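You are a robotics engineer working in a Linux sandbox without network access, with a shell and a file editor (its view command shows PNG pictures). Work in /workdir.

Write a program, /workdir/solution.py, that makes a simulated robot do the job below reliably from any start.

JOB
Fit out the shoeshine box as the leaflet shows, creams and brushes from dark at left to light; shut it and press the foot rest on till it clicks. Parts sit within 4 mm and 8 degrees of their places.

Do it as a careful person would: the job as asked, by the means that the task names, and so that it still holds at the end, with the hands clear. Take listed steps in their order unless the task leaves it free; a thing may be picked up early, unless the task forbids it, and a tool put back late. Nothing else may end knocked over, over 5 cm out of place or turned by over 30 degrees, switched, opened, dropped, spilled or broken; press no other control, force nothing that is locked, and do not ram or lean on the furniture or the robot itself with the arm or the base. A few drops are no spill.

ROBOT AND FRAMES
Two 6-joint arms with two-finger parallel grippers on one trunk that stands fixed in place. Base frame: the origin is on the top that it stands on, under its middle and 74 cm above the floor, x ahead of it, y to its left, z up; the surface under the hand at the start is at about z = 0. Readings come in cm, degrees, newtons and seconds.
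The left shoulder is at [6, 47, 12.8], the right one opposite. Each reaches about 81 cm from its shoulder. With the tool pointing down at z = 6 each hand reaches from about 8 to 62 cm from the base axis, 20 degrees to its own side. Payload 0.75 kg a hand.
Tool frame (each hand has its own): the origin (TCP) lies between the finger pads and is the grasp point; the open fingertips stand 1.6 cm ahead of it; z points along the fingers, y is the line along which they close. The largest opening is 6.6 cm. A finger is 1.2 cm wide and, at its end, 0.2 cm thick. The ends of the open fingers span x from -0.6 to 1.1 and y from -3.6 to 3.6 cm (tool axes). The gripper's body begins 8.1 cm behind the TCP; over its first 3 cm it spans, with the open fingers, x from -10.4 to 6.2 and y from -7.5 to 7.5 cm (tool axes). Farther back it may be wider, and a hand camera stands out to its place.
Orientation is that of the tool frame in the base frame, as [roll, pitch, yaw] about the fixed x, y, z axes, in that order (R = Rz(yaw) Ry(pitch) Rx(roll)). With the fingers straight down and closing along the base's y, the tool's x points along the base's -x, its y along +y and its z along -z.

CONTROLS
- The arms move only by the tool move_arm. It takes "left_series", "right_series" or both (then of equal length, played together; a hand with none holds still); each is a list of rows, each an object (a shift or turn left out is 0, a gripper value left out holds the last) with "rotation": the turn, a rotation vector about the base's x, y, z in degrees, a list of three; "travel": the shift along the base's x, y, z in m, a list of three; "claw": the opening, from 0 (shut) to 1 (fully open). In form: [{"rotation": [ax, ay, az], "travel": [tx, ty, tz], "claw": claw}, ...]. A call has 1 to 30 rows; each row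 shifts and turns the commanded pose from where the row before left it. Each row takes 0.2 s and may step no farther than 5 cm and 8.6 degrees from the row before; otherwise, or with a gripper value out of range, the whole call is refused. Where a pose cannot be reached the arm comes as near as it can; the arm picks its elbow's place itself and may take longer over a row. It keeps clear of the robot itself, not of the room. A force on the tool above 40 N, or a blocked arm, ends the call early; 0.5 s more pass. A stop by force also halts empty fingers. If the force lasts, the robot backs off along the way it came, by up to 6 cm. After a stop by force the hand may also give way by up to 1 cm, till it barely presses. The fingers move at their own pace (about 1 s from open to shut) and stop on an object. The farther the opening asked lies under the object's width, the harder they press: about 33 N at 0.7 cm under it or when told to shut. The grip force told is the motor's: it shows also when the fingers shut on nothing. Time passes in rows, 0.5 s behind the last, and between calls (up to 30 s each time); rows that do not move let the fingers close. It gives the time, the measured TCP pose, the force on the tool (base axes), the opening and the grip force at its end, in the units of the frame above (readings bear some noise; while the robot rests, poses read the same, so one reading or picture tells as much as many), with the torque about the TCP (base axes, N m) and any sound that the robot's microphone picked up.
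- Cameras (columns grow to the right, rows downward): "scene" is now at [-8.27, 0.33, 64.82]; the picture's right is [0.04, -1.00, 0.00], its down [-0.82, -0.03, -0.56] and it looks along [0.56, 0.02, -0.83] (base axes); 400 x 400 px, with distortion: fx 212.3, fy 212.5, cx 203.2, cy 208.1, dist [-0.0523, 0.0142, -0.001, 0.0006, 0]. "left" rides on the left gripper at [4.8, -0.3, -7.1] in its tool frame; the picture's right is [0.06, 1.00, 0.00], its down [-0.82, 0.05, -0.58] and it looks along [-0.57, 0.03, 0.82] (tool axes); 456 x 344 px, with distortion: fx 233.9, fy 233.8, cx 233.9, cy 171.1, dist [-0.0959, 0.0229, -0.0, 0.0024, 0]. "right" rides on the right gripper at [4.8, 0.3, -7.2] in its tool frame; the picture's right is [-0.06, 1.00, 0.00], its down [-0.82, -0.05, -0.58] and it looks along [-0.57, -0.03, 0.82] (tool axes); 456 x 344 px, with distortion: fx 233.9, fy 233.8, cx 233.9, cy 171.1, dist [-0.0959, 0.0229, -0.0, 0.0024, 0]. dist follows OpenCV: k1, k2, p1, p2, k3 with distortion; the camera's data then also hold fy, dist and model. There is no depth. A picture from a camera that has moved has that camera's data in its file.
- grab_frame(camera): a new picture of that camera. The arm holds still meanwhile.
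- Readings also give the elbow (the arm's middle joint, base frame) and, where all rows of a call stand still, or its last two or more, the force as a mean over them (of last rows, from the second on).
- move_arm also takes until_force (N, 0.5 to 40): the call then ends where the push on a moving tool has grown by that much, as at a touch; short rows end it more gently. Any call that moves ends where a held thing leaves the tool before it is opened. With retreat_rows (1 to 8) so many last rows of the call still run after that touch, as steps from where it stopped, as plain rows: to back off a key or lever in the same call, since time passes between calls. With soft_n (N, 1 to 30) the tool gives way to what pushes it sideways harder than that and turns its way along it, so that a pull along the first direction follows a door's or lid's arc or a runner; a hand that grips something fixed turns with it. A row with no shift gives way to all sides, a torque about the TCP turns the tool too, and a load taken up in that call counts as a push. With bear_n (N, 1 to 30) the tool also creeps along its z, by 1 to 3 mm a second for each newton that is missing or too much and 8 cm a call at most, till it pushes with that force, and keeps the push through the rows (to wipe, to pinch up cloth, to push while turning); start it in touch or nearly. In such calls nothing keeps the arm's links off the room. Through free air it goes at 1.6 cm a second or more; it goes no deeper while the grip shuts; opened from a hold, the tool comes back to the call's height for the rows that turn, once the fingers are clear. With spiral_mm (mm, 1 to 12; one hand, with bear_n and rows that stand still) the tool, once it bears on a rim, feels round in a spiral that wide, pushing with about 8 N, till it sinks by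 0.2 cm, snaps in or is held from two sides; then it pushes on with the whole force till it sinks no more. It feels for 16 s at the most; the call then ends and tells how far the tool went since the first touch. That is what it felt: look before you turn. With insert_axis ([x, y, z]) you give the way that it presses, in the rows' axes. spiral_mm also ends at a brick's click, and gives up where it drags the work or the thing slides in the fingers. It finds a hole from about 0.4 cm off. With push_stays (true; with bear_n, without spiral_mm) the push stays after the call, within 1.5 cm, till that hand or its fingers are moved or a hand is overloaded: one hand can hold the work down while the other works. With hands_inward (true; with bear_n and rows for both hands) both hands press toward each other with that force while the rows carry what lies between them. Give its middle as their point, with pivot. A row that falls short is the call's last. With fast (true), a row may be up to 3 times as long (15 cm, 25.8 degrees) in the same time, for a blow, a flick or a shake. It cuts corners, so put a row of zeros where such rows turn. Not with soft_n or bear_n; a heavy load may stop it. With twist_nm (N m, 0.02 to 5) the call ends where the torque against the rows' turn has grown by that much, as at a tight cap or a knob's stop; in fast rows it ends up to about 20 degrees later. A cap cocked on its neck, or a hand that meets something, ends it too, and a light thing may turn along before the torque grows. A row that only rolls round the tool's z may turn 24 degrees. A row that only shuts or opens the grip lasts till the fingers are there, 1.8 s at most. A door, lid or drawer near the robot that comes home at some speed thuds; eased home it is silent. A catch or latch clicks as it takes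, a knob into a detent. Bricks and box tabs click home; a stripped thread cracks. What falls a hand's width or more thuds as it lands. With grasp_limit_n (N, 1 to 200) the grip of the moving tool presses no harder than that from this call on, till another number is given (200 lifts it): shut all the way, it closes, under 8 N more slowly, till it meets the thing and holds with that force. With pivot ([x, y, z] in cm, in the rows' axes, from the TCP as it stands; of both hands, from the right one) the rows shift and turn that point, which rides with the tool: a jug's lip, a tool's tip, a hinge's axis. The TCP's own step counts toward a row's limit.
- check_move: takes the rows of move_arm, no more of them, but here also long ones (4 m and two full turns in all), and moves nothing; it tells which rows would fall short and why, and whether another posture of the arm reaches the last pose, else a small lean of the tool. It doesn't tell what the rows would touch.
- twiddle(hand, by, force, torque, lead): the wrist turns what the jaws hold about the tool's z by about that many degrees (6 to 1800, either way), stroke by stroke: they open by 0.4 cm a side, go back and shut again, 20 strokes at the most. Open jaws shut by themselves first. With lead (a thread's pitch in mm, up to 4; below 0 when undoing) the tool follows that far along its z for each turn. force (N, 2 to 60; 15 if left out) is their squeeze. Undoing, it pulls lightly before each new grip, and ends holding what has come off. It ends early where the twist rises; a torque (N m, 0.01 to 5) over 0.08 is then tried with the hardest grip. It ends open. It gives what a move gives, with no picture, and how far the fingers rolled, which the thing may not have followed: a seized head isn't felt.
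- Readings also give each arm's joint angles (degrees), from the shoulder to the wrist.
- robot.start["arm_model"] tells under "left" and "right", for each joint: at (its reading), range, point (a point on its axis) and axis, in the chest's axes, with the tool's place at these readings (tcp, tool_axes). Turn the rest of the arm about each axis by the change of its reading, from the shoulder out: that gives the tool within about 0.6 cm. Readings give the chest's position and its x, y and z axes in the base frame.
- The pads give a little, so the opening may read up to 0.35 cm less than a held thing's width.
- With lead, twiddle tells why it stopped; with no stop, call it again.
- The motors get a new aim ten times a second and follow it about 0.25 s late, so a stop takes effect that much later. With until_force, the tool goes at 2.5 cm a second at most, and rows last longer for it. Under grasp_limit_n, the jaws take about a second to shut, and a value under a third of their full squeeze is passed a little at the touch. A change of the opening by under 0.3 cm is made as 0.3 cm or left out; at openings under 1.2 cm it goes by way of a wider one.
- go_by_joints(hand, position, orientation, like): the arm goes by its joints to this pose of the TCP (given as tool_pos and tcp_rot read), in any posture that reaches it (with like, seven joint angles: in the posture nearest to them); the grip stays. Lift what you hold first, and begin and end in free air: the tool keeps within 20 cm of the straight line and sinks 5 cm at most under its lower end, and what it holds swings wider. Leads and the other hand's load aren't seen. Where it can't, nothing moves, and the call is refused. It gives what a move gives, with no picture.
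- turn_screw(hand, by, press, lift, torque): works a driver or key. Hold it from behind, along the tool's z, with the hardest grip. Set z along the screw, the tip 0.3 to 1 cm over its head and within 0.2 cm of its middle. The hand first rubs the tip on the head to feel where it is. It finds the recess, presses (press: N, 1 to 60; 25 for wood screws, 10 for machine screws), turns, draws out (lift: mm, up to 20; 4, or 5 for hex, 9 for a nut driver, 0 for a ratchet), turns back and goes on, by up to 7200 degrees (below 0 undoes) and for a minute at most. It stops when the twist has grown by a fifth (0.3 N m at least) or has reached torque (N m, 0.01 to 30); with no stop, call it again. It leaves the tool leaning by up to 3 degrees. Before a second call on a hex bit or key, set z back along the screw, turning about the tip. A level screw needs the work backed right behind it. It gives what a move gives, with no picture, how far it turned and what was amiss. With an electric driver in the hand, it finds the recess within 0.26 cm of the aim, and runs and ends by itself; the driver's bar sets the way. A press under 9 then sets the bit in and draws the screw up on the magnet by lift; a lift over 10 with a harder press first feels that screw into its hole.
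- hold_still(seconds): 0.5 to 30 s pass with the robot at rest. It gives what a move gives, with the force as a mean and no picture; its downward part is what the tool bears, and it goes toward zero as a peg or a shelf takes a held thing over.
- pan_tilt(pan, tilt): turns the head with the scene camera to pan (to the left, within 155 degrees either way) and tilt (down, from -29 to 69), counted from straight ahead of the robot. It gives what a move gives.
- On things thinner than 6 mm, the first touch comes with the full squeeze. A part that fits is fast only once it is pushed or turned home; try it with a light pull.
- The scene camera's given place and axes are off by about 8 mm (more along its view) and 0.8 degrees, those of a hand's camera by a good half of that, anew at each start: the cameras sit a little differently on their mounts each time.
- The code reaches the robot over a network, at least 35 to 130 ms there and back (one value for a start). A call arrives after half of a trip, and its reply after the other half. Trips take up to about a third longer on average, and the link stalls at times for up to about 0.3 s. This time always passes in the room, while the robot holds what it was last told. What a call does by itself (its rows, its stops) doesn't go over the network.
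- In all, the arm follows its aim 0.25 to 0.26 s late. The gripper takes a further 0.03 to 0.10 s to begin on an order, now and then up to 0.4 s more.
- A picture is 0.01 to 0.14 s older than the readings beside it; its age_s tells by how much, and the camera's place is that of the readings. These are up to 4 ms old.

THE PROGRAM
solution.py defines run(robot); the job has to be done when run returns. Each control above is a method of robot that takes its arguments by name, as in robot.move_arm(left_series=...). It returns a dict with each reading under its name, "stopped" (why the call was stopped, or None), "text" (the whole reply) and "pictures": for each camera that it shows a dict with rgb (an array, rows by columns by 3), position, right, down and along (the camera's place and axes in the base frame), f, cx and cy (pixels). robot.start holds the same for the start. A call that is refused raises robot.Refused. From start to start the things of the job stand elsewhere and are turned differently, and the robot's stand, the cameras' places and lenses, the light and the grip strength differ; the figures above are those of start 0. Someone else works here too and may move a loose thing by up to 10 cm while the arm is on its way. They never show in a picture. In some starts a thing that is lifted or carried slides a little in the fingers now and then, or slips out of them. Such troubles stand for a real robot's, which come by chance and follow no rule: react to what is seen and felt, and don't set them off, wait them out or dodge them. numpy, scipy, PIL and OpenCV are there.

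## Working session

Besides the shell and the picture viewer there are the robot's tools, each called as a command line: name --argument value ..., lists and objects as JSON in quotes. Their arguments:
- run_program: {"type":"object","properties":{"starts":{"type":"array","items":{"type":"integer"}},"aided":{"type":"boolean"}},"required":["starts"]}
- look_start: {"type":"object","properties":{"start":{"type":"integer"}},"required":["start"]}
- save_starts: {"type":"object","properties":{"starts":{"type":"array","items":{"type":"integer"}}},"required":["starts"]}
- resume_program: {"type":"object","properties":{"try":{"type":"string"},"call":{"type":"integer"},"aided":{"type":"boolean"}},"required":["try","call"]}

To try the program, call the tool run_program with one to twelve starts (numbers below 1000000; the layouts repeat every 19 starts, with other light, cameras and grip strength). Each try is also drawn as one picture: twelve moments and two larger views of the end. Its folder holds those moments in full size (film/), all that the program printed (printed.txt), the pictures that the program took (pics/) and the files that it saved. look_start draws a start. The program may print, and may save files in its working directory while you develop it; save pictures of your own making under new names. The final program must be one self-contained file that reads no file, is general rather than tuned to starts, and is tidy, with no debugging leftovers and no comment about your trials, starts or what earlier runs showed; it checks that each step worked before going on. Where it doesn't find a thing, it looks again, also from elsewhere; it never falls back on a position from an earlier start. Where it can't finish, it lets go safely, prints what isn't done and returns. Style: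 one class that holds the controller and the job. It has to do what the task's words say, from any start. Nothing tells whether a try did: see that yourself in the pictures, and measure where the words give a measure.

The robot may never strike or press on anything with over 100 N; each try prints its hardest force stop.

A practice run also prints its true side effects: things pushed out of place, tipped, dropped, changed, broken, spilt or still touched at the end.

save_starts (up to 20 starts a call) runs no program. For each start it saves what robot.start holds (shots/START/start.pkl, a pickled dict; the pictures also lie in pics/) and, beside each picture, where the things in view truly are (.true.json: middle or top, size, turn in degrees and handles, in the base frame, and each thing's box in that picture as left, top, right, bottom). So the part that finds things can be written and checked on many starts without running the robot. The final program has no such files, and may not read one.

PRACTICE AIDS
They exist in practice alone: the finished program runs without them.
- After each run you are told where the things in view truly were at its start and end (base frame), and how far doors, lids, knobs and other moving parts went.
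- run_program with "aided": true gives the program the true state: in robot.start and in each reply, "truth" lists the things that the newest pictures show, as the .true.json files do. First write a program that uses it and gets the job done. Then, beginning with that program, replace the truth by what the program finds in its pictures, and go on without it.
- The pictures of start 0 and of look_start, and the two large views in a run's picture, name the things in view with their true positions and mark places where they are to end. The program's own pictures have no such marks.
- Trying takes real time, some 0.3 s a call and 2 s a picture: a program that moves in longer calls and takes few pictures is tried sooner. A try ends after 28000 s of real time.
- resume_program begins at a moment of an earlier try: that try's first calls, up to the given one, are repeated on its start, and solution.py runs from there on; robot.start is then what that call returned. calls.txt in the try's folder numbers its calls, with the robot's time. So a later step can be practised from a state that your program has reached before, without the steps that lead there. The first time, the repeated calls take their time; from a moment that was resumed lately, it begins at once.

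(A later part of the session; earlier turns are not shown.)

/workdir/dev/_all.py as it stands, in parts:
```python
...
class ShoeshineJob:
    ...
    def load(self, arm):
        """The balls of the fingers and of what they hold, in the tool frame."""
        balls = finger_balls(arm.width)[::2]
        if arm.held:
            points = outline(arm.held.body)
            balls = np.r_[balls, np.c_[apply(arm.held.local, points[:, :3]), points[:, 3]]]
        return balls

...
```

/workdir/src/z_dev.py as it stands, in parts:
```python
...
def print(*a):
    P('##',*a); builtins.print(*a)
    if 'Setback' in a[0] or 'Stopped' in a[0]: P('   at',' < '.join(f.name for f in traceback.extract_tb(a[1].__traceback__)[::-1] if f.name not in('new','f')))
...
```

View /workdir/runs/027_start76/film.png

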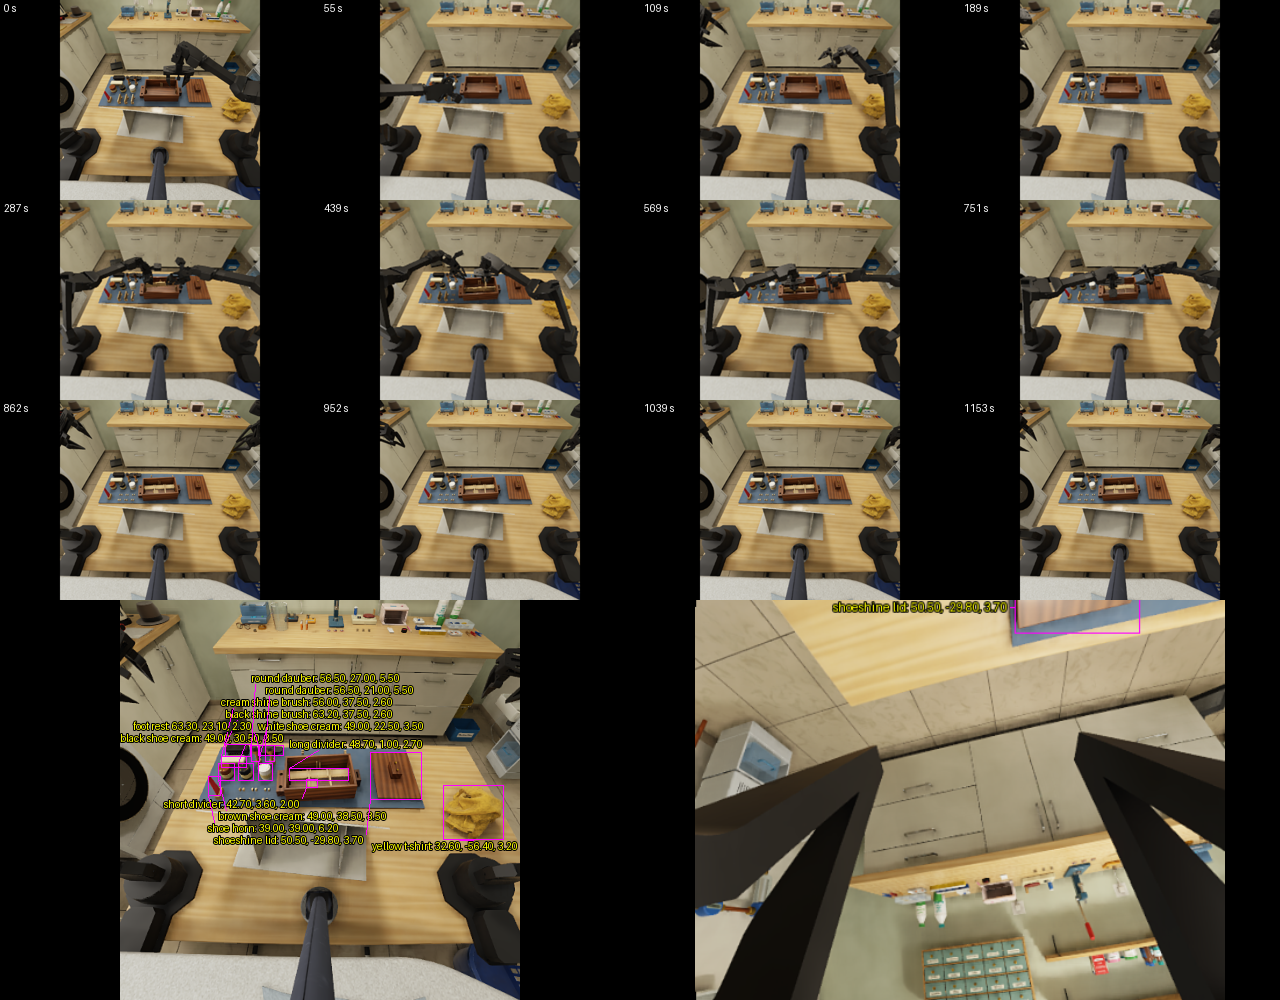

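```bash
cd /workdir && awk '/^STEP 0/{exit} {print}' runs/027_start76/dev.txt | cut -c1-210; python3 - <<'E'
import pickle,numpy as np
np.set_printoptions(precision=2,suppress=True,linewidth=200)
L=pickle.load(open('/workdir/runs/027_start76/log.pkl','rb'))
for e in L[:36]: print(e['n'],e['eye'],e['arms'][0][5],e['arms'][1][5],e['C'][:3,3])
E
```

```text
RECOVER 0
 anchor 5 left [ 0.04 -0.28 -0.03 -0.12 -0.09  0.05] [ 0.04 -0.28 -0.03 -0.12 -0.09  0.05] [0.4, -4.9, 0.0, 71.9, -0.9, 85.9, 0.2]
 anchor 6 right [-0.   -0.27 -0.06  0.01 -0.07 -0.  ] [-0.   -0.27 -0.06  0.01 -0.07 -0.  ] [-0.4, -4.9, 0.0, 71.9, 1.3, 85.8, -0.6]
  look 8 scene box [] | None None bad: []
 adopt 8 scene board [51.9  6.2 -0.   0.  -0.  -0.6] q0.66 g1.3 sh0.99 sc86
 adopt 8 scene leaflet [20.2  7.5  0.   0.  -0.  -6.7] q0.58 g3.7 sh1.00 sc111
 adopt 8 scene box [48.   0.4  0.9  0.   0.  -0.7] q0.62 g2.0 sh1.00 sc54
 adopt 8 scene lid [ 51.1 -29.3   0.9  -0.   -0.   89.5] q0.74 g2.4 sh1.00 sc69
  look 10 left box 0.00 | None None bad: ['box']
 adopt 10 left cream brush [51.  40.   0.9  0.   0.   2. ] q0.76 g4.0 sh0.91 sc135
 adopt 10 left brown cream [45.1 40.3  0.9 -0.  -0.  87.2] q0.72 g1.9 sh1.00 sc66
 adopt 10 left black brush [56.8 40.4  0.9 -0.  -0.  -2.1] q0.44 g2.6 sh0.68 sc32
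 adopt 10 left short divider [35.5 27.4  0.9  0.  -0.  94. ] q0.49 g2.0 sh1.00 sc31
 adopt 10 left dauber [52.4 24.2  0.9 -0.   0.  -5.4] q0.50 g2.0 sh0.99 sc23
 adopt 10 left foot rest [57.1 27.7  0.9  0.   0.   4.7] q0.43 g1.9 sh0.98 sc21
 adopt 13 right black brush [63.  23.   0.9  0.   0.  -4.8] q0.57 g2.3 sh0.86 sc26
  look 13 right box 0.61 | None None bad: ['black brush', 'dauber', 'foot rest']
 adopt 13 right long divider [62.9 -0.6  0.9  0.  -0.  -0.6] q0.56 g2.4 sh0.97 sc45
 adopt 16 left dauber [ 54.6  26.2   0.9   0.    0.  -53.2] q0.55 g1.8 sh0.74 sc31
 adopt 16 left long divider [ 62.1  -0.2   0.9   0.    0.  175.5] q0.39 g1.9 sh0.70 sc19
  look 16 left box 0.00 | None None bad: ['box', 'dauber', 'foot rest']
 adopt 18 left brown cream [ 43.9  37.5   0.9   0.    0.  128.5] q0.63 g2.0 sh1.00 sc55
 adopt 18 left black brush [57.7 36.3  0.9  0.   0.   3. ] q0.57 g1.7 sh0.98 sc33
 adopt 18 left dauber [ 50.9  26.1   0.9  -0.    0.  -28.1] q0.49 g2.1 sh0.99 sc21
  look 18 left box 0.00 | q 0.00 [51.08 40.19  0.9   0.01  0.    1.15] bad: ['board', 'box', 'cream brush', 'brown cream', 'black brush', 'dauber', 'foot rest', 'long divider']
 forget 18 cream brush [51.1 40.2  0.9  0.   0.   1.1]
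 adopt 18 left black cream [43.7 29.2  0.9  0.   0.  57.7] q0.76 g1.8 sh0.97 sc70
 adopt 20 left short divider [38.4 36.4  0.9  0.  -0.  96.4] q0.47 g2.1 sh0.99 sc21
 adopt 20 left black cream [49.9 36.8  0.9 -0.  -0.  43.1] q0.69 g1.1 sh0.97 sc33
  look 20 left box 0.00 | q 0.00 [ 43.94  37.61   0.9    0.     0.   128.56] bad: ['board', 'box', 'brown cream', 'black brush', 'short divider', 'dauber', 'black cream']
 forget 20 brown cream [ 43.9  37.6   0.9   0.    0.  128.6]
 adopt 20 left cream brush [60.5 46.7  0.9  0.   0.  -1.1] q0.49 g3.8 sh0.89 sc40
 adopt 20 left white cream [49.8 27.9  0.9  0.  -0.  54.5] q0.57 g2.4 sh0.57 sc33
 adopt 20 left shoe horn [37.8 46.2  0.9  0.   0.   5. ] q0.44 g1.8 sh0.92 sc22
 adopt 23 left black brush [60.  39.9  0.9  0.   0.  -1. ] q0.67 g3.0 sh0.78 sc89
 adopt 23 left cream brush [52.9 39.5  0.9  0.   0.   0.4] q0.81 g5.3 sh0.79 sc174
  look 23 left box None | q 0.00 [60.21 39.95  0.9   0.    0.   -1.17] bad: ['board', 'black brush', 'short divider', 'foot rest', 'black cream', 'cream brush', 'white cream']
 forget 23 black brush [60.2 39.9  0.9  0.   0.  -1.2]
 adopt 23 left black brush [60.  39.6  0.9  0.   0.  -0.2] q0.72 g3.1 sh1.00 sc122
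 adopt 23 left brown cream [  46.3   40.6    0.9   -0.     0.  -146. ] q0.73 g1.6 sh0.99 sc79
 adopt 25 left dauber [53.9 16.9  0.9  0.   0.  31.8] q0.63 g1.9 sh0.96 sc25
 adopt 25 left black cream [45.7 28.   0.9 -0.   0.  45.5] q0.73 g1.9 sh1.00 sc52
 adopt 25 left white cream [45.5 19.5  0.9  0.   0.  67.1] q0.55 g3.7 sh0.96 sc47
 adopt 25 left brown cream [ 45.9  36.3   0.9  -0.    0.  -93.5] q0.75 g1.9 sh0.97 sc55
  look 25 left box 0.00 | q 0.00 [38.66 36.07  0.9   0.01 -0.   95.68] bad: ['board', 'box', 'short divider', 'dauber', 'long divider', 'black cream', 'cream brush', 'white cream', 'shoe horn', 'black brush', '
 forget 25 short divider [38.7 36.1  0.9  0.  -0.  95.7]
 adopt 28 right foot rest [63.9 22.8  0.9  0.  -0.  -2.8] q0.65 g2.8 sh0.77 sc34
  look 28 right box 0.52 | q 0.52 [ 0.   0.  -0.8  0.   0.   0. ] bad: ['dauber', 'foot rest', 'long divider', 'cream brush', 'black brush']
 adopt 31 left dauber [ 54.9  30.5   0.9  -0.    0.  -31.4] q0.68 g1.2 sh1.00 sc36
 adopt 31 left foot rest [61.4 26.7  0.9  0.   0.  -0.5] q0.57 g2.0 sh0.83 sc39
 adopt 31 left long divider [61.5 -1.1  0.9  0.   0.  -2.9] q0.45 g1.8 sh0.13 sc12
 adopt 31 left black cream [ 47.3  25.5   0.9   0.    0.  -34.3] q0.70 g0.7 sh0.68 sc38
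 adopt 31 left white cream [ 47.4  25.5   0.9   0.    0.  -19.3] q0.66 g3.9 sh0.59 sc103
  look 31 left box 0.00 | q 0.00 [ 55.05  30.39   0.9   -0.01   0.01 -31.35] bad: ['box', 'dauber', 'foot rest', 'black cream', 'cream brush', 'white cream']
 forget 31 dauber [ 55.1  30.4   0.9  -0.    0.  -31.3]
 adopt 31 left dauber [ 55.   24.1   0.9   0.    0.  -81.8] q0.65 g1.9 sh0.80 sc40
 adopt 31 left dauber [55.  30.3  0.9  0.   0.  82.3] q0.68 g1.2 sh1.00 sc35
  wide 33 left foot rest q0.53 leap 6.1 [-1.3  -1.7  -0.08  0.35  0.11 -0.9 ]
 adopt 33 left dauber [  53.7   22.6    0.9   -0.    -0.  -153.1] q0.53 g2.2 sh0.84 sc28
 adopt 33 left dauber [ 53.8  28.6   0.9   0.    0.  148.2] q0.50 g1.9 sh1.00 sc24
  look 33 left box None | q 0.53 [60.25 24.89  0.89  0.03  0.   -1.47] bad: ['board', 'long divider', 'black cream', 'brown cream', 'dauber', 'dauber']
  wide 36 right long divider q0.59 leap 5.1 [2.02 0.18 0.04 0.08 0.04 2.42]
  look 36 right box 0.60 | q 0.59 [63.54 -1.21  0.9   0.02  0.01 -0.61] bad: []
 adopt 39 left black brush [61.1 41.   0.9  0.   0.  -0.4] q0.72 g2.3 sh0.91 sc75
 adopt 39 left dauber [  54.3   24.3    0.9    0.     0.  -166.9] q0.63 g1.8 sh0.87 sc27
 adopt 39 left dauber [54.4 30.1  0.9 -0.   0.  63.6] q0.55 g1.8 sh0.94 sc24
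  look 39 left box 0.00 | q 0.67 [ 47.2   25.43   0.92   0.01   0.01 -34.44] bad: ['board', 'box', 'lid', 'foot rest', 'long divider', 'black brush', 'brown cream', 'dauber', 'dauber']
 adopt 39 left short divider [37.3 28.5  0.9  0.  -0.  92.8] q0.62 g2.4 sh0.62 sc40
 adopt 39 left short divider [37.2 23.7  0.9  0.  -0.  92.6] q0.57 g2.0 sh1.00 sc38
 adopt 43 right black cream [ 50.3  30.9   0.9   0.    0.  -49.9] q0.55 g1.9 sh0.75 sc27
 adopt 43 right white cream [ 50.   22.2   0.9  -0.    0.  -45. ] q0.65 g3.9 sh1.00 sc86
 adopt 43 right brown cream [  50.3   38.8    0.9   -0.     0.  -157.9] q0.72 g1.5 sh0.76 sc33
 adopt 43 right dauber [ 57.4  20.6   0.9  -0.    0.  137.8] q0.65 g2.4 sh0.62 sc39
 adopt 43 right dauber [57.6 26.7  0.9 -0.   0.  89.6] q0.61 g1.8 sh0.72 sc28
 adopt 43 right short divider [39.9 21.   0.9 -0.   0.  89.4] q0.70 g2.1 sh1.00 sc52
 adopt 43 right short divider [40.  26.   0.9 -0.   0.  90. ] q0.62 g2.7 sh1.00 sc48
  look 43 right box 0.66 | q 0.00 [ 50.24  30.85   0.91   0.01   0.01 -49.83] bad: ['foot rest', 'black cream', 'cream brush', 'white cream', 'black brush', 'brown cream', 'dauber', 'dauber', 'short divider', '
 forget 43 black cream [ 50.2  30.8   0.9   0.    0.  -49.8]
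 adopt 43 right black cream [ 50.1  30.4   0.9  -0.    0.  -36.9] q0.69 g1.7 sh0.96 sc45
 adopt 43 right short divider [40.  31.3  0.9 -0.  -0.  87.2] q0.61 g2.4 sh0.98 sc40
 adopt 46 left long divider [60.4  0.7  0.9  0.   0.   0.2] q0.62 g2.6 sh0.97 sc56
 adopt 46 left dauber [ 54.2  22.3   0.9   0.   -0.  172.8] q0.61 g2.3 sh1.00 sc45
 adopt 46 left dauber [54.2 28.3  0.9  0.  -0.   3.9] q0.56 g1.9 sh1.00 sc30
  look 46 left box 0.00 | q 0.53 [60.62 24.64  0.9   0.03 -0.01 -1.01] bad: ['board', 'box', 'long divider', 'white cream', 'brown cream', 'dauber', 'dauber', 'black cream']
 adopt 49 right foot rest [63.8 22.1  0.9  0.  -0.  -2.8] q0.63 g2.7 sh0.87 sc31
 adopt 49 right long divider [63.5 -1.5  0.9  0.   0.  -0.8] q0.55 g2.7 sh0.74 sc55
  look 49 right box 0.48 | q 0.48 [-0.  -0.  -0.8  0.   0.   0. ] bad: ['foot rest', 'long divider', 'cream brush', 'dauber', 'dauber']
  look 53 left box 0.00 | q 0.00 [63.82 22.09  0.9   0.03 -0.01 -2.83] bad: ['board', 'box', 'foot rest', 'white cream', 'dauber', 'short divider']
 forget 53 foot rest [63.8 22.1  0.9  0.  -0.  -2.8]
  look 56 right box 0.58 | q 0.61 [63.57 -1.51  0.9   0.03  0.02 -0.97] bad: ['black brush', 'brown cream', 'dauber', 'dauber']
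 adopt 56 right foot rest [64.3 22.6  0.9  0.   0.  -0.5] q0.56 g2.9 sh0.99 sc30
  wide 59 left white cream q0.68 leap 9.7 [-2.59 -1.16 -0.05 -0.25  0.03 -0.01]
 adopt 59 left shoe horn [37.3 39.5  0.9  0.   0.   1. ] q0.60 g2.0 sh1.00 sc33
 adopt 59 left brown cream [  47.    39.3    0.9   -0.     0.  -130.2] q0.73 g1.9 sh1.00 sc45
 adopt 59 left short divider [37.3 21.4  0.9 -0.   0.  92.7] q0.62 g2.7 sh1.00 sc48
 adopt 59 left short divider [37.3 26.3  0.9  0.  -0.  94. ] q0.64 g2.5 sh1.00 sc46
 adopt 59 left short divider [37.1 31.6  0.9  0.  -0.  91.9] q0.54 g2.5 sh1.00 sc32
  look 59 left box 0.00 | q 0.00 [37.28 39.57  0.91  0.    0.    0.83] bad: ['board', 'box', 'shoe horn', 'brown cream', 'short divider', 'short divider', 'short divider']
 forget 59 shoe horn [37.3 39.6  0.9  0.   0.   0.8]
 adopt 59 left shoe horn [37.2 39.6  0.9 -0.   0.   1.6] q0.60 g2.0 sh1.00 sc33
  wide 61 left shoe horn q0.70 leap 1.8 [ 0.8   0.79  0.01 -0.01  0.15  1.38]
  wide 61 left black brush q0.81 leap 3.9 [ 1.11 -1.13  0.1   0.16 -0.09 -0.04]
  wide 61 left brown cream q0.64 leap 4.1 [-1.23  0.49  0.12 -0.11 -0.21  0.51]
 adopt 61 left cream brush [55.4 39.1  0.9 -0.  -0.   1. ] q0.73 g3.6 sh1.00 sc128
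 adopt 61 left dauber [56.  28.3  0.9  0.   0.  78.3] q0.62 g1.5 sh0.94 sc32
  look 61 left box None | q 0.64 [  48.35   39.87    0.93   -0.02    0.   -129.94] bad: ['cream brush', 'dauber', 'black cream']
  wide 63 left black brush q0.72 leap 8.0 [-2.03 -0.7  -0.29  0.32  0.35  1.66]
  wide 63 left brown cream q0.71 leap 3.8 [ 1.2  -0.67  0.05 -0.59 -0.35  0.39]
  wide 63 left short divider q0.62 leap 1.2 [-0.6   0.44  0.03  0.28 -0.28  1.38]
  wide 63 left cream brush q0.69 leap 2.2 [-1.29 -0.23 -0.04 -0.01  0.19 -0.72]
 adopt 63 left short divider [37.1 26.   0.9  0.   0.  93. ] q0.63 g1.5 sh0.82 sc38
 adopt 63 left black cream [ 47.4  31.5   0.9   0.    0.  -47.8] q0.77 g1.9 sh0.92 sc64
 adopt 63 left foot rest [61.8 24.   0.9 -0.   0.  -0.7] q0.63 g3.3 sh0.87 sc47
  look 63 left box 0.00 | q 0.69 [54.5  38.73  0.92 -0.01  0.   -0.18] bad: ['board', 'box', 'long divider', 'dauber', 'short divider', 'black cream', 'foot rest']
  wide 65 left box q0.68 leap 11.5 [ 0.1   1.28  0.44  0.07 -0.53  2.31]
  wide 65 left black brush q0.76 leap 8.8 [ 2.43  0.93  0.1   0.17 -0.1  -0.93]
  wide 65 left brown cream q0.68 leap 4.5 [-1.41  0.52  0.12 -0.2   0.48  0.  ]
  wide 65 left black cream q0.74 leap 2.9 [ 0.72  1.12  0.07  0.05 -0.16 -1.15]
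  wide 65 left dauber q0.65 leap 5.9 [-2.11 -0.18  0.05 -0.23 -0.15  0.17]
 adopt 65 left cream brush [56.2 40.   0.9  0.  -0.  -0.4] q0.54 g3.5 sh0.95 sc63
 adopt 65 left white cream [ 48.8  23.3   0.9  -0.    0.  -50.2] q0.76 g3.7 sh1.00 sc149
  look 65 left box 0.68 | q 0.65 [ 56.66  22.01   0.92   0.05  -0.03 173.1 ] bad: ['board', 'long divider', 'cream brush', 'white cream']
  wide 67 left dauber q0.69 leap 0.9 [ 0.78 -0.41 -0.   -0.03 -0.05  0.  ]
  wide 67 left black cream q0.84 leap 1.2 [ 0.01  0.75  0.03  0.34  0.21 -0.02]
 adopt 67 left short divider [39.9 27.5  0.9  0.   0.  91. ] q0.64 g2.7 sh0.93 sc50
 adopt 67 left short divider [39.7 32.6  0.9  0.  -0.  90.7] q0.54 g1.8 sh1.00 sc21
  look 67 left box None | q 0.85 [56.69 39.44  0.91  0.01 -0.    0.71] bad: ['short divider', 'short divider']
  wide 69 left foot rest q0.68 leap 3.9 [ 1.75  0.23  0.02 -0.04  0.05  0.45]
  wide 69 left shoe horn q0.71 leap 3.0 [ 0.64 -0.23  0.06  0.34  0.55 -1.45]
  wide 69 left dauber q0.61 leap 1.3 [-0.98  0.24  0.    0.18  0.01  0.09]
  wide 69 left black cream q0.77 leap 0.7 [ 0.02 -0.65 -0.02 -0.09  0.19 -0.38]
  wide 69 left short divider q0.59 leap 4.0 [ 0.28 -1.69  0.02 -0.19 -0.3  -0.75]
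  look 69 left box 0.72 | q 0.55 [39.27 26.85  0.93  0.01  0.   91.13] bad: ['board', 'cream brush']
 found board [51.1  5.9 -0.7] votes 0
 found leaflet [19.3  6.8 -6.1] votes 0
 found box [47.5  0.2  0.7] votes 207
 found lid [ 50.6 -30.1  89.4] votes 0
 found long divider [63.5 -1.4 -0.8] votes 43
 found cream brush [56.6 39.3  0.9] votes 0
 found white cream [ 49.3  23.4 -50.7] votes 0
 found black brush [63.9 39.4  0.2] votes 0
 found brown cream [  49.3   40.  -130.3] votes 0
 found dauber [ 56.9  21.9 173.3] votes 0
 found dauber [56.9 28.1 77.9] votes 0
 found short divider [39.2 21.7 91.5] votes 0
 found short divider [39.3 26.8 91.1] votes 0
 found black cream [ 49.3  31.6 -49.3] votes 0
 found short divider [39.2 32.  90.8] votes 0
 found foot rest [63.5 24.4 -0.5] votes 48
 found shoe horn [39.1 40.2  0.8] votes 0
8 scene [0. 0. 0. 0. 0. 0. 0.] [0. 0. 0. 0. 0. 0. 0.] [-8.31  0.01 64.76]
10 left [-0.18  0.67  0.73  3.9   3.65  0.41  0.89] [0. 0. 0. 0. 0. 0. 0.] [41.63 41.46 25.54]
13 right [-1.12  0.22  0.21  4.58  6.52 -1.51  0.3 ] [ 0.54  0.31 -0.41  1.11  0.03  2.56  0.04] [ 39.62 -21.62  26.42]
16 left [-0.46  1.41  1.76  5.19  6.3  -0.88 -2.01] [ 1.13  0.35 -0.45  1.05  0.15  3.33  0.05] [37.87 12.64 24.26]
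18 left [-0.39  1.25  1.88  5.25  5.95 -0.55 -1.87] [ 1.14  0.37 -0.49  1.04  0.19  3.5   0.05] [37.22 51.73 24.23]
20 left [-0.24  1.08  2.08  5.09  5.62 -0.17 -1.81] [ 1.12  0.37 -0.48  1.04  0.21  3.59  0.05] [30.11 26.35 24.66]
23 left [-0.25  1.52  1.81  5.15  5.56 -0.08 -1.92] [ 0.99  0.36 -0.48  1.03  0.2   3.58  0.05] [54.39 34.99 24.91]
25 left [-0.04  1.5   0.76  5.31  5.07  1.01 -1.26] [ 1.07  0.38 -0.5   1.02  0.34  4.22  0.05] [24.65 47.63 24.66]
28 right [-0.34  1.76  0.82  5.27  5.01  0.69 -1.52] [-0.44  0.4  -0.98  1.15  0.16  1.97  0.16] [ 40.98 -12.97  22.03]
31 left [-0.48  2.14  0.91  5.04  4.56  0.28 -1.5 ] [-0.53  0.31 -0.84  1.13  0.16  1.91  0.15] [38.87 16.34 22.84]
33 left [-0.44  1.92  1.13  4.82  4.3   0.5  -1.6 ] [-0.55  0.33 -0.86  1.13  0.17  1.91  0.15] [55.53 36.67 27.48]
36 right [-0.41  2.    1.12  4.82  4.32  0.4  -1.65] [-0.76  0.14 -0.49  1.2  -0.42  1.71  0.08] [ 58.73 -19.35  23.87]
39 left [-0.59  1.67  0.33  4.58  3.95 -0.02 -1.41] [-0.89  0.16 -0.47  1.2  -0.38  1.73  0.05] [30.33 31.28 25.16]
43 right [-0.68  1.75  0.54  4.64  3.8  -0.05 -1.51] [-1.01 -0.06 -0.36  1.05 -0.1   1.74  0.21] [44.67  7.43 24.1 ]
46 left [-0.73  2.02  0.62  4.58  3.67  0.15 -1.56] [-1.06 -0.04 -0.37  1.06 -0.09  1.73  0.2 ] [51.51 32.18 27.14]
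49 right [-0.7   1.91  0.67  4.58  3.68  0.13 -1.5 ] [-0.97  0.13 -0.31  1.33  0.06  1.38  0.1 ] [ 39.09 -16.13  25.35]
53 left [-0.79  1.87  0.98  4.8   2.77  0.31 -1.75] [-0.98  0.14 -0.3   1.33  0.08  1.39  0.09] [60.26 20.74 24.68]
56 right [-0.85  1.9   0.93  4.8   2.78  0.31 -1.75] [-0.92  0.08 -0.28  1.22 -0.01  1.62  0.1 ] [ 54.44 -17.02  23.73]
59 left [-0.78  1.5   0.36  5.05  2.05 -0.37 -1.54] [-0.92  0.1  -0.27  1.21 -0.    1.61  0.09] [27.9  49.14 31.81]
61 left [-0.65  2.14  0.4   4.75  1.95 -0.09 -1.7 ] [-0.96  0.07 -0.24  1.22 -0.04  1.56  0.1 ] [39.86 33.13 23.69]
63 left [-0.3   2.29  0.26  4.7   1.07  0.65 -1.86] [-1.07  0.08 -0.25  1.23 -0.04  1.57  0.09] [46.63 55.16 24.1 ]
65 left [-0.28  2.59  0.27  4.18  0.85  0.53 -1.62] [-1.08  0.07 -0.24  1.22 -0.04  1.57  0.1 ] [40.39 16.86 22.61]
67 left [-0.16  2.76  0.2   4.25  0.6   1.17 -1.75] [-0.91  0.02 -0.21  1.22 -0.01  1.58  0.11] [57.28 35.24 29.92]
69 left [-0.29  2.04  0.35  4.27  0.17  0.83 -1.48] [-0.82  0.06 -0.24  1.2  -0.03  1.58  0.1 ] [28.45 31.8  28.67]
73 scene [-0.37  2.09  0.32  4.28  0.17  0.82 -1.51] [-0.77  0.07 -0.26  1.19 -0.    1.61  0.1 ] [-8.78 -0.87 64.75]
74 right [-0.36  2.01  0.38  4.3   0.13  0.89 -1.48] [-0.85  0.15 -0.51  1.27  0.1   1.42  0.09] [ 62.56 -23.36   6.85]
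76 right [-0.37  1.99  0.39  4.32  0.11  0.9  -1.47] [-0.89  0.16 -0.52  1.29  0.12  1.37  0.07] [ 62.31 -20.25   5.44]
80 right [-0.37  1.98  0.39  4.32  0.11  0.9  -1.46] [-0.91  0.17 -0.47  1.32  0.08  1.35  0.04] [ 62.47 -17.3    6.3 ]
82 right [-0.47  2.1   0.32  4.31  0.14  0.82 -1.52] [-0.68  0.46 -0.46  1.14  0.37  1.35 -0.11] [ 43.77 -14.76  17.43]
85 left [-0.41  2.25  0.43  4.51 -0.2   0.9  -1.42] [-0.68  0.58 -0.61  1.15  0.37  1.48 -0.12] [37.2  14.72 29.46]
87 left [-0.39  2.3   0.51  4.45 -0.41  0.87 -1.41] [-0.69  0.59 -0.63  1.14  0.37  1.48 -0.12] [37.94 14.2  26.82]
92 right [-0.46  2.3   0.56  4.5  -0.45  0.89 -1.41] [-0.69  0.72 -0.74  1.16  0.38  1.53 -0.16] [ 43.42 -19.65  20.4 ]
97 right [-0.51  2.33  0.57  4.54 -0.47  0.86 -1.41] [-0.45  0.97 -0.88  1.17  0.24  1.12 -0.27] [ 34.96 -11.01  19.03]
98 left [-0.41  2.3   0.6   4.52 -0.7   0.86 -1.36] [-0.46  0.98 -0.89  1.18  0.25  1.13 -0.27] [43.3  11.87 18.89]
101 right [-0.36  2.24  0.62  4.48 -0.69  0.83 -1.39] [-0.46  0.99 -0.93  1.18  0.3   1.14 -0.27] [ 34.96 -10.99  18.94]
102 left [-0.34  2.33  0.67  4.43 -0.72  1.05 -1.44] [-0.51  0.95 -0.91  1.2   0.32  1.12 -0.26] [46.51 12.73 15.97]
```

```bash
cd /workdir && cat src/c_vision.py
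```

```text
# ------------------------------------------------------------------ vision

# Log colours are handled as brightness and two opponent hues.
OPPONENT = np.array([(1 / 3, 1 / 3, 1 / 3), (0.9, 0, -0.9), (-0.6, 1.2, -0.6)], np.float32).T
DARK_OFFSET = 14
NEAR = 19  # pixels to a cm from which on a thing counts as near
GLOSS = 1.0  # how much brighter a black face may look where it mirrors a light
# For each colour: the mean of these three, their spread, and how the first hue changes
# with the brightness. The last row is for UNKNOWN.
COLOURS = np.array([
    (4.71, -0.26, 0.02, 0.25, 0.06, 0.025, -0.02),
    (5.13, 0.38, 0.11, 0.31, 0.11, 0.04, -0.35),
    (4.34, 0.66, -0.02, 0.47, 0.16, 0.04, -0.28),
    (4.70, 0.50, 0.12, 0.52, 0.10, 0.035, -0.28),
    (4.00, 0.09, 0.01, 0.52, 0.09, 0.03, -0.03),
    (4.70, 0.66, -0.05, 0.39, 0.14, 0.07, -0.55),
    (5.40, 0.02, 0.02, 0.22, 0.06, 0.025, -0.22),
    (5.33, 0.12, 0.05, 0.20, 0.06, 0.025, -0.43),
    (3.80, 0.06, 0.01, 0.46, 0.08, 0.025, -0.05),
    (4.19, 1.20, -0.60, 0.30, 0.20, 0.12, -0.15),
    (4.60, 0.79, 0.13, 0.35, 0.10, 0.04, -0.20),
    (4.10, 1.20, 0.40, 0.50, 0.30, 0.22, -0.04),
    (5.04, 0.10, 0.03, 0.40, 0.08, 0.03, -0.15),
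    (3.50, 0.80, -0.02, 0.55, 0.20, 0.06, -0.10),
    (3.67, 0.11, 0.03, 0.60, 0.10, 0.03, -0.02),
    (4.70, 0.25, 0.04, 0.70, 0.40, 0.12, 0.00)], np.float32)


def camera(picture):
    rgb = picture["rgb"].astype(np.float32) + DARK_OFFSET
    grey = rgb.mean(2)
    smooth = (cv2.GaussianBlur(grey, (0, 0), 0.5)[..., None]
              + cv2.GaussianBlur(rgb - grey[..., None], (0, 0), 0.9))
    axes = Rotation.from_matrix(np.c_[picture["right"], picture["down"], picture["along"]])
    return SimpleNamespace(
        image=np.maximum(smooth, 5), size=np.array(grey.shape[::-1]), tint=np.zeros(3),
        focal=np.array([picture["f"], picture.get("fy", picture["f"])]),
        middle=np.array([picture["cx"], picture["cy"]]),
        lens=np.array(picture.get("dist", np.zeros(5)), float),
        given=pose(axes.as_matrix(), picture["position"]))


def halved(cam):
    """The picture at half its resolution, for things so near that the models are too coarse."""
    image = cv2.resize(cam.image, None, fx=0.5, fy=0.5, interpolation=cv2.INTER_AREA)
    return SimpleNamespace(image=image, size=cam.size // 2, focal=cam.focal / 2, middle=cam.middle / 2 - 0.25,
                           lens=cam.lens)


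def distort(cam, m):
    k1, k2, p1, p2, k3 = cam.lens
    x, y = m[..., 0], m[..., 1]
    r2 = np.minimum(x * x + y * y, 4)
    radial = 1 + r2 * (k1 + r2 * (k2 + r2 * k3))
    return np.stack([x * radial + 2 * p1 * x * y + p2 * (r2 + 2 * x * x),
                     y * radial + 2 * p2 * x * y + p1 * (r2 + 2 * y * y)], -1)


def project(cam, points):
    return distort(cam, points[..., :2] / np.maximum(points[..., 2:], 0.5)) * cam.focal + cam.middle


def rays(cam, pixels):
    m = wanted = (pixels - cam.middle) / cam.focal
    for _ in range(5):
        m = m + wanted - distort(cam, m)
    return unit(np.c_[m, np.ones(len(m))])


def in_picture(cam, points, margin=3):
    pixels = project(cam, points)
    return (points[..., 2] > 2) & ((pixels > margin) & (pixels < cam.size - 1 - margin)).all(-1)


def cast(items, directions):
    """Distance, colour and normal where rays first meet a list of (shape, pose)."""
    depth = np.full(len(directions), 1e3)
    colour, normal = np.full(len(directions), UNKNOWN), np.zeros((len(directions), 3))
    for body, T in items:
        eye, R = inv(T)[:3, 3], T[:3, :3]
        among = rays_near(directions, apply(T, body.centre)[0], norm(body.half))
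        local = directions[among] @ R
        for part in body.seen if len(among) else ():
            near = rays_near(local, part.centre - eye, part.radius)
            if not len(near):
                continue
            rate = local[near] @ part.planes[:, :3].T + 1e-12
            t = -(part.planes[:, :3] @ eye + part.planes[:, 3]) / rate
            entries = np.where(rate < 0, t, -1e9)
            first, index = entries.max(1), among[near]
            hit = (first > 0) & (first < np.where(rate > 0, t, 1e9).min(1)) & (first < depth[index])
            index = index[hit]
            depth[index], colour[index] = first[hit], part.colour
            normal[index] = part.planes[entries[hit].argmax(1), :3] @ R.T
    return depth, colour, normal


def rays_near(directions, centre, radius):
    along = directions @ centre
    return np.nonzero((centre @ centre - along ** 2 < radius ** 2) & (along > -radius))[0]


def trace(cam, body, T, others):
    """The edges of a body that should show: points, pixels, normals, colours, Jacobian."""
    point, direction, face_a, face_b = np.swapaxes(body.samples, 0, 1)
    to_eye = inv(T)[:3, 3] - point
    a, b = (face_a * to_eye).sum(1), (face_b * to_eye).sum(1)
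    crease = (a > 0) & (b > 0) & ((face_a * face_b).sum(1) < 0.6)
    keep = ((a * b < 0) | crease) & in_picture(cam, apply(T, point))
    point, direction = point[keep], direction[keep]
    seen = apply(T, point)
    pixel = project(cam, seen)
    rates = np.stack([project(cam, apply(T, point + 0.01 * e)) - pixel for e in np.eye(3)], -1) * 100
    tangent = np.einsum("nij,nj->ni", rates, direction)
    normal = unit(tangent)[:, ::-1] * (-1, 1)
    sides = rays(cam, np.r_[pixel - 0.3 * normal, pixel + 0.3 * normal])
    depth, colour, facing = (v.reshape(2, len(pixel), *v.shape[1:])
                             for v in cast([(body, T), *others], sides))
    shows = ((colour[0] != colour[1]) | ((facing[0] * facing[1]).sum(1) < 0.8)
             | (np.abs(depth[0] - depth[1]) > 0.6))
    nearer, farther = np.sort(depth, 0) - norm(seen)
    slack = 0.15 + 0.005 * norm(seen)
    keep = (shows & (farther > -slack) & (nearer < slack) & (nearer > -slack - 0.6 * (a * b < 0)[keep])
            & (norm(tangent) > 0.25 * cam.focal[0] / norm(seen)))
    if body.seen[0].colour != ROBOT:
        colour[(colour == ROBOT) & (depth > norm(seen) + 3)] = UNKNOWN
        keep &= (colour != ROBOT).all(0)
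    slope = np.einsum("nij,ni->nj", rates, normal)
    return SimpleNamespace(pixel=pixel[keep], normal=normal[keep], colour=colour[:, keep],
                           length=norm(tangent[keep]),
                           jacobian=np.c_[slope, np.radians(np.cross(point, slope))][keep])


def contrasts(cam, edges, reach):
    """How strongly the expected change of colour shows at offsets across each edge."""
    offsets = np.arange(-reach - 1, reach + 1.01, 0.5)
    profile = 0
    for aside in (-1.2, 0, 1.2):
        start = edges.pixel + aside * edges.normal[:, ::-1] * (1, -1)
        p = (start[:, None] + offsets[:, None] * edges.normal[:, None]).astype(np.float32)
        profile += cv2.remap(cam.image, p[..., 0], p[..., 1], cv2.INTER_LINEAR,
                             borderMode=cv2.BORDER_REPLICATE) / 3
    profile = (np.log(profile) if reach > 5 else profile / profile.mean(1, keepdims=True)) @ OPPONENT
    change = 0.5 * (profile[:, 4:] - profile[:, :-4]) + profile[:, 3:-1] - profile[:, 1:-3]
    a, b = edges.colour
    expected, size = COLOURS[b, :3] - COLOURS[a, :3], norm(change)
    known = (a != UNKNOWN) & (b != UNKNOWN) & (norm(expected) > 0.38)
    shining = expected + np.outer(1 * (b == BLACK) - (a == BLACK), (GLOSS, 0, 0))
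    match = np.einsum("nok,snk->sno", change, unit(np.array([expected, shining]))).max(0)
    contrast = np.where(known[:, None], 0.8 * np.maximum(match, 0) + 0.2 * size * (match > -0.3 * size), size)
    return offsets[2:-2], contrast, np.where(known, 1.0, 0.6) * np.minimum(edges.length * 0.1, 1)


def saturate(contrast):
    return contrast ** 2 / (contrast ** 2 + 0.04)


def search(J, offsets, contrast, weight, rounds=5, tries=1200):
    """Cross-entropy search for the best fit, with a unit Gaussian prior."""
    gain = saturate(contrast)
    gain = ((gain - 0.7 * gain.mean(1, keepdims=True)) * weight[:, None]).astype(np.float32)
    random, mean, spread = np.random.default_rng(0), np.zeros(6), np.eye(6)
    for _ in range(rounds):
        u = np.r_[[mean], random.multivariate_normal(mean, spread, tries)]
        blur = max(1.0, 0.5 * np.sqrt(((J @ spread) * J).sum(1).mean()))
        index = np.clip(np.round((u @ J.T - offsets[0]) * 2).astype(int), 0, len(offsets) - 1)
        score = cv2.GaussianBlur(gain, (0, 0), blur, sigmaY=0.01)[np.arange(len(J)), index].sum(1)
        best = u[np.argsort(0.15 * (u ** 2).sum(1) - 100 * score / (weight.sum() + 10))[:tries // 25]]
        mean, spread = best.mean(0), 1.3 * np.cov(best.T) + 1e-6 * np.eye(6)
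    return mean


def refine(J, offsets, contrast, weight, u, widths):
    """Robust least squares onto the nearest contrast peaks; gives the data's information."""
    a, b, c = contrast[:, :-2], contrast[:, 1:-1], contrast[:, 2:]
    is_peak = (b > a) & (b >= c)
    order = np.argsort(-b * is_peak, 1)[:, :5]
    place = offsets[1:-1] + 0.25 * (a - c) / np.minimum(a - 2 * b + c, -1e-6) * is_peak
    place, height = (np.take_along_axis(v, order, 1) for v in (place, saturate(b * is_peak)))
    step = np.zeros(6)
    for width in widths:
        share = height * np.exp(-0.5 * ((place - (J @ step)[:, None]) / width) ** 2)
        share *= (weight / (3 * width ** 2) / (share.sum(1) + 0.15))[:, None]
        information = (J.T * share.sum(1)) @ J
        step = np.linalg.solve(information + np.eye(6), J.T @ (share * place).sum(1) - u)
    found = (height * np.exp(-0.5 * (place - (J @ step)[:, None]) ** 2)).max(1)
    return u + step, information, found


def learnt(covariance, H, root, u, information):
    """The change of a state and its new covariance after a fit of the motion root @ u, whose slopes are H."""
    gain = covariance @ H.T @ np.linalg.inv(root).T
    return gain @ u, covariance - gain @ (np.eye(6) - np.linalg.inv(np.eye(6) + information)) @ gain.T


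def align(cam, body, T, covariance, others):
    """Fit a body, expected at pose T in the camera's frame, to the picture's edges.

    The result's small motion is root @ u, where u has a unit Gaussian prior."""
    values, vectors = np.linalg.eigh(covariance)
    root, u = vectors * np.sqrt(np.maximum(values, 1e-10)), np.zeros(6)
    edges = trace(cam, body, T, others)
    if len(edges.pixel) < 12:
        return None
    if np.median(edges.length) > NEAR and body.seen[0].colour != ROBOT:
        return align(halved(cam), body, T, covariance, others)
    J = edges.jacobian @ root
    doubt = np.percentile(norm(J), 80)
    if doubt > 1.5:
        u = search(J, *contrasts(cam, edges, int(min(3 * doubt + 4, 40))))
    for reach, widths in ((6, (2.2, 2.2, 1.6, 1.6, 1.2)), (4, (1.5, 1.2, 1, 0.8, 0.8, 0.8)))[int(doubt < 0.7):]:
        if u.any():
            edges = trace(cam, body, T @ motion(root @ u), others)
        if len(edges.pixel) < 12:
            return None
        offsets, contrast, weight = contrasts(cam, edges, reach)
        u, information, found = refine(edges.jacobian @ root, offsets, contrast, weight, u, widths)
    return SimpleNamespace(root=root, u=u, information=information, pose=T @ motion(root @ u),
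                           quality=found @ weight / weight.sum(), amount=weight.sum())
```

```bash
cd /workdir && cat dev/v1.py; cat dev/pv.py; for d in runs/02[1567]_start*; do echo -n "$(basename $d):$(grep -m1 '^STEP' $d/dev.txt | awk '{print $(NF-4)}')/$(awk '/^STEP 0/{exit} /forget/{n++} END{print n+0}' $d/dev.txt) "; done; echo; for d in runs/027_start*; do echo $d; awk '/^STEP 0/{exit} /^  look/{print}' $d/dev.txt | cut -c1-130 | awk '{printf "%s %s %s %s | ", $3,$5,$(NF-1),$NF}'; echo; done | cut -c1-600
```

```text
# v1.py "RUN START N kind[,kind]" ...  -> pics/m.png (overlay at end of look)
from rp import *
ims=[]
for a in sys.argv[1:]:
    r,s,n,k=a.split(' ',3); e=entry(r,int(s),int(n)); ims.append(cv2.resize(np.asarray(overlay(e,k.split(','),sc=2)),(684,516),interpolation=cv2.INTER_AREA))
mont(ims,2,'../pics/m.png',sys.argv[1:])
# helpers to pair log entries with pictures
import pickle,glob,os,re,numpy as np
from PIL import Image
def load(run,s):
    d=f'/workdir/runs/{run}_start{s}'; L=pickle.load(open(d+'/log.pkl','rb'))
    P=sorted(glob.glob(d+'/pics/*.png'),key=lambda p:int(os.path.basename(p).split('_')[0]))
    P=[p for p in P if not os.path.basename(p).startswith('000')]
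    assert len(P)>=len(L),(len(P),len(L))
    for e,p in zip(L,P):
        assert p.endswith(e['eye']+'.png'),(p,e['eye']); e['file']=p
    return L
def rgb(e): return np.array(Image.open(e['file']).convert('RGB'))
021_start48:22/0 021_start49:30/0 021_start50:22/0 021_start51:30/0 021_start52:34/0 021_start53:30/0 021_start54:33/0 021_start55:28/0 025_start56:30/0 025_start57:23/0 025_start58:30/0 025_start59:28/0 025_start60:30/0 025_start61:22/0 025_start62:30/0 025_start63:33/0 025_start64:30/0 025_start65:33/0 026_start66:24/0 026_start67:22/0 026_start68:23/0 026_start69:32/0 026_start70:23/0 026_start71:34/0 026_start72:30/0 026_start73:31/0 027_start67:22/0 027_start70:24/0 027_start74:23/0 027_start75:26/0 027_start76:69/8 027_start77:25/0 027_start78:28/0 027_start79:26/0 027_start80:30/0 027_start81:24/0 
runs/027_start67
scene [] bad: [] | left 0.79 bad: [] | right 0.61 bad: [] | left 0.54 ['long divider'] | left 0.70 bad: [] | left 0.69 bad: [] | left 0.84 bad: [] | 
runs/027_start70
scene [] bad: [] | left 0.76 bad: [] | right 0.65 bad: [] | left 0.53 bad: [] | left None bad: [] | left 0.68 bad: [] | left 0.67 bad: [] | left None bad: [] | 
runs/027_start74
scene [] bad: [] | left 0.84 bad: [] | right 0.67 bad: [] | left 0.59 bad: [] | left None bad: [] | left None bad: [] | left 0.75 bad: [] | 
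runs/027_start75
scene [] bad: [] | left 0.68 bad: [] | right 0.70 bad: [] | left 0.58 bad: [] | left None bad: [] | right 0.66 bad: [] | left None bad: [] | left 0.69 bad: [] | 
runs/027_start76
scene [] bad: [] | left 0.00 bad: ['box'] | right 0.61 'foot rest'] | left 0.00 'foot rest'] | left 0.00 cream', 'black | left 0.00 brush', ' | left None 'foot rest', | left 0.00 'long divi | right 0.52 brush', 'bla | left 0.00 cream', 'c | left None 'brown cream' | right 0.60 bad: [] | left 0.00 'long divid | right 0.66 brush', 'wh | left 0.00 cream', 'brown | right 0.48 'dauber', 'dau | left 0.00 cream', 'dauber', | right 0.58 'dauber', 'dauber'] | left 0.00 'short di | left None 'black cream'] | left 0.00 'short divi | left 0.68 brush', 'white | left None 'short divider'] | left 0.72 'cream
runs/027_start77
scene [] bad: [] | left 0.72 bad: [] | right 0.63 ['black cream'] | left 0.53 bad: [] | left None ['long divider'] | left 0.67 bad: [] | left 0.66 bad: [] | left 0.72 bad: [] | 
runs/027_start78
scene [] bad: [] | left 0.72 bad: [] | right 0.65 bad: [] | left 0.60 ['long divider'] | left None bad: [] | left 0.72 bad: [] | right 0.64 bad: [] | left None bad: [] | left 0.67 bad: [] | 
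runs/027_start79
scene [] bad: [] | left 0.78 bad: [] | right 0.66 bad: [] | left 0.54 bad: [] | right 0.73 bad: [] | left 0.64 bad: [] | left 0.72 bad: [] | left None bad: [] | 
runs/027_start80
scene [] bad: [] | left 0.63 bad: [] | right 0.70 bad: [] | left 0.54 bad: [] | left None bad: [] | left 0.65 bad: [] | left 0.67 bad: [] | left None bad: [] | right 0.67 bad: [] | left 0.61 bad: [] | 
runs/027_start81
scene [] bad: [] | left 0.67 bad: [] | right 0.65 ['black cream'] | left 0.75 bad: [] | left 0.74 bad: [] | left 0.73 bad: [] | left 0.76 bad: [] | left 0.75 bad: [] | 
```

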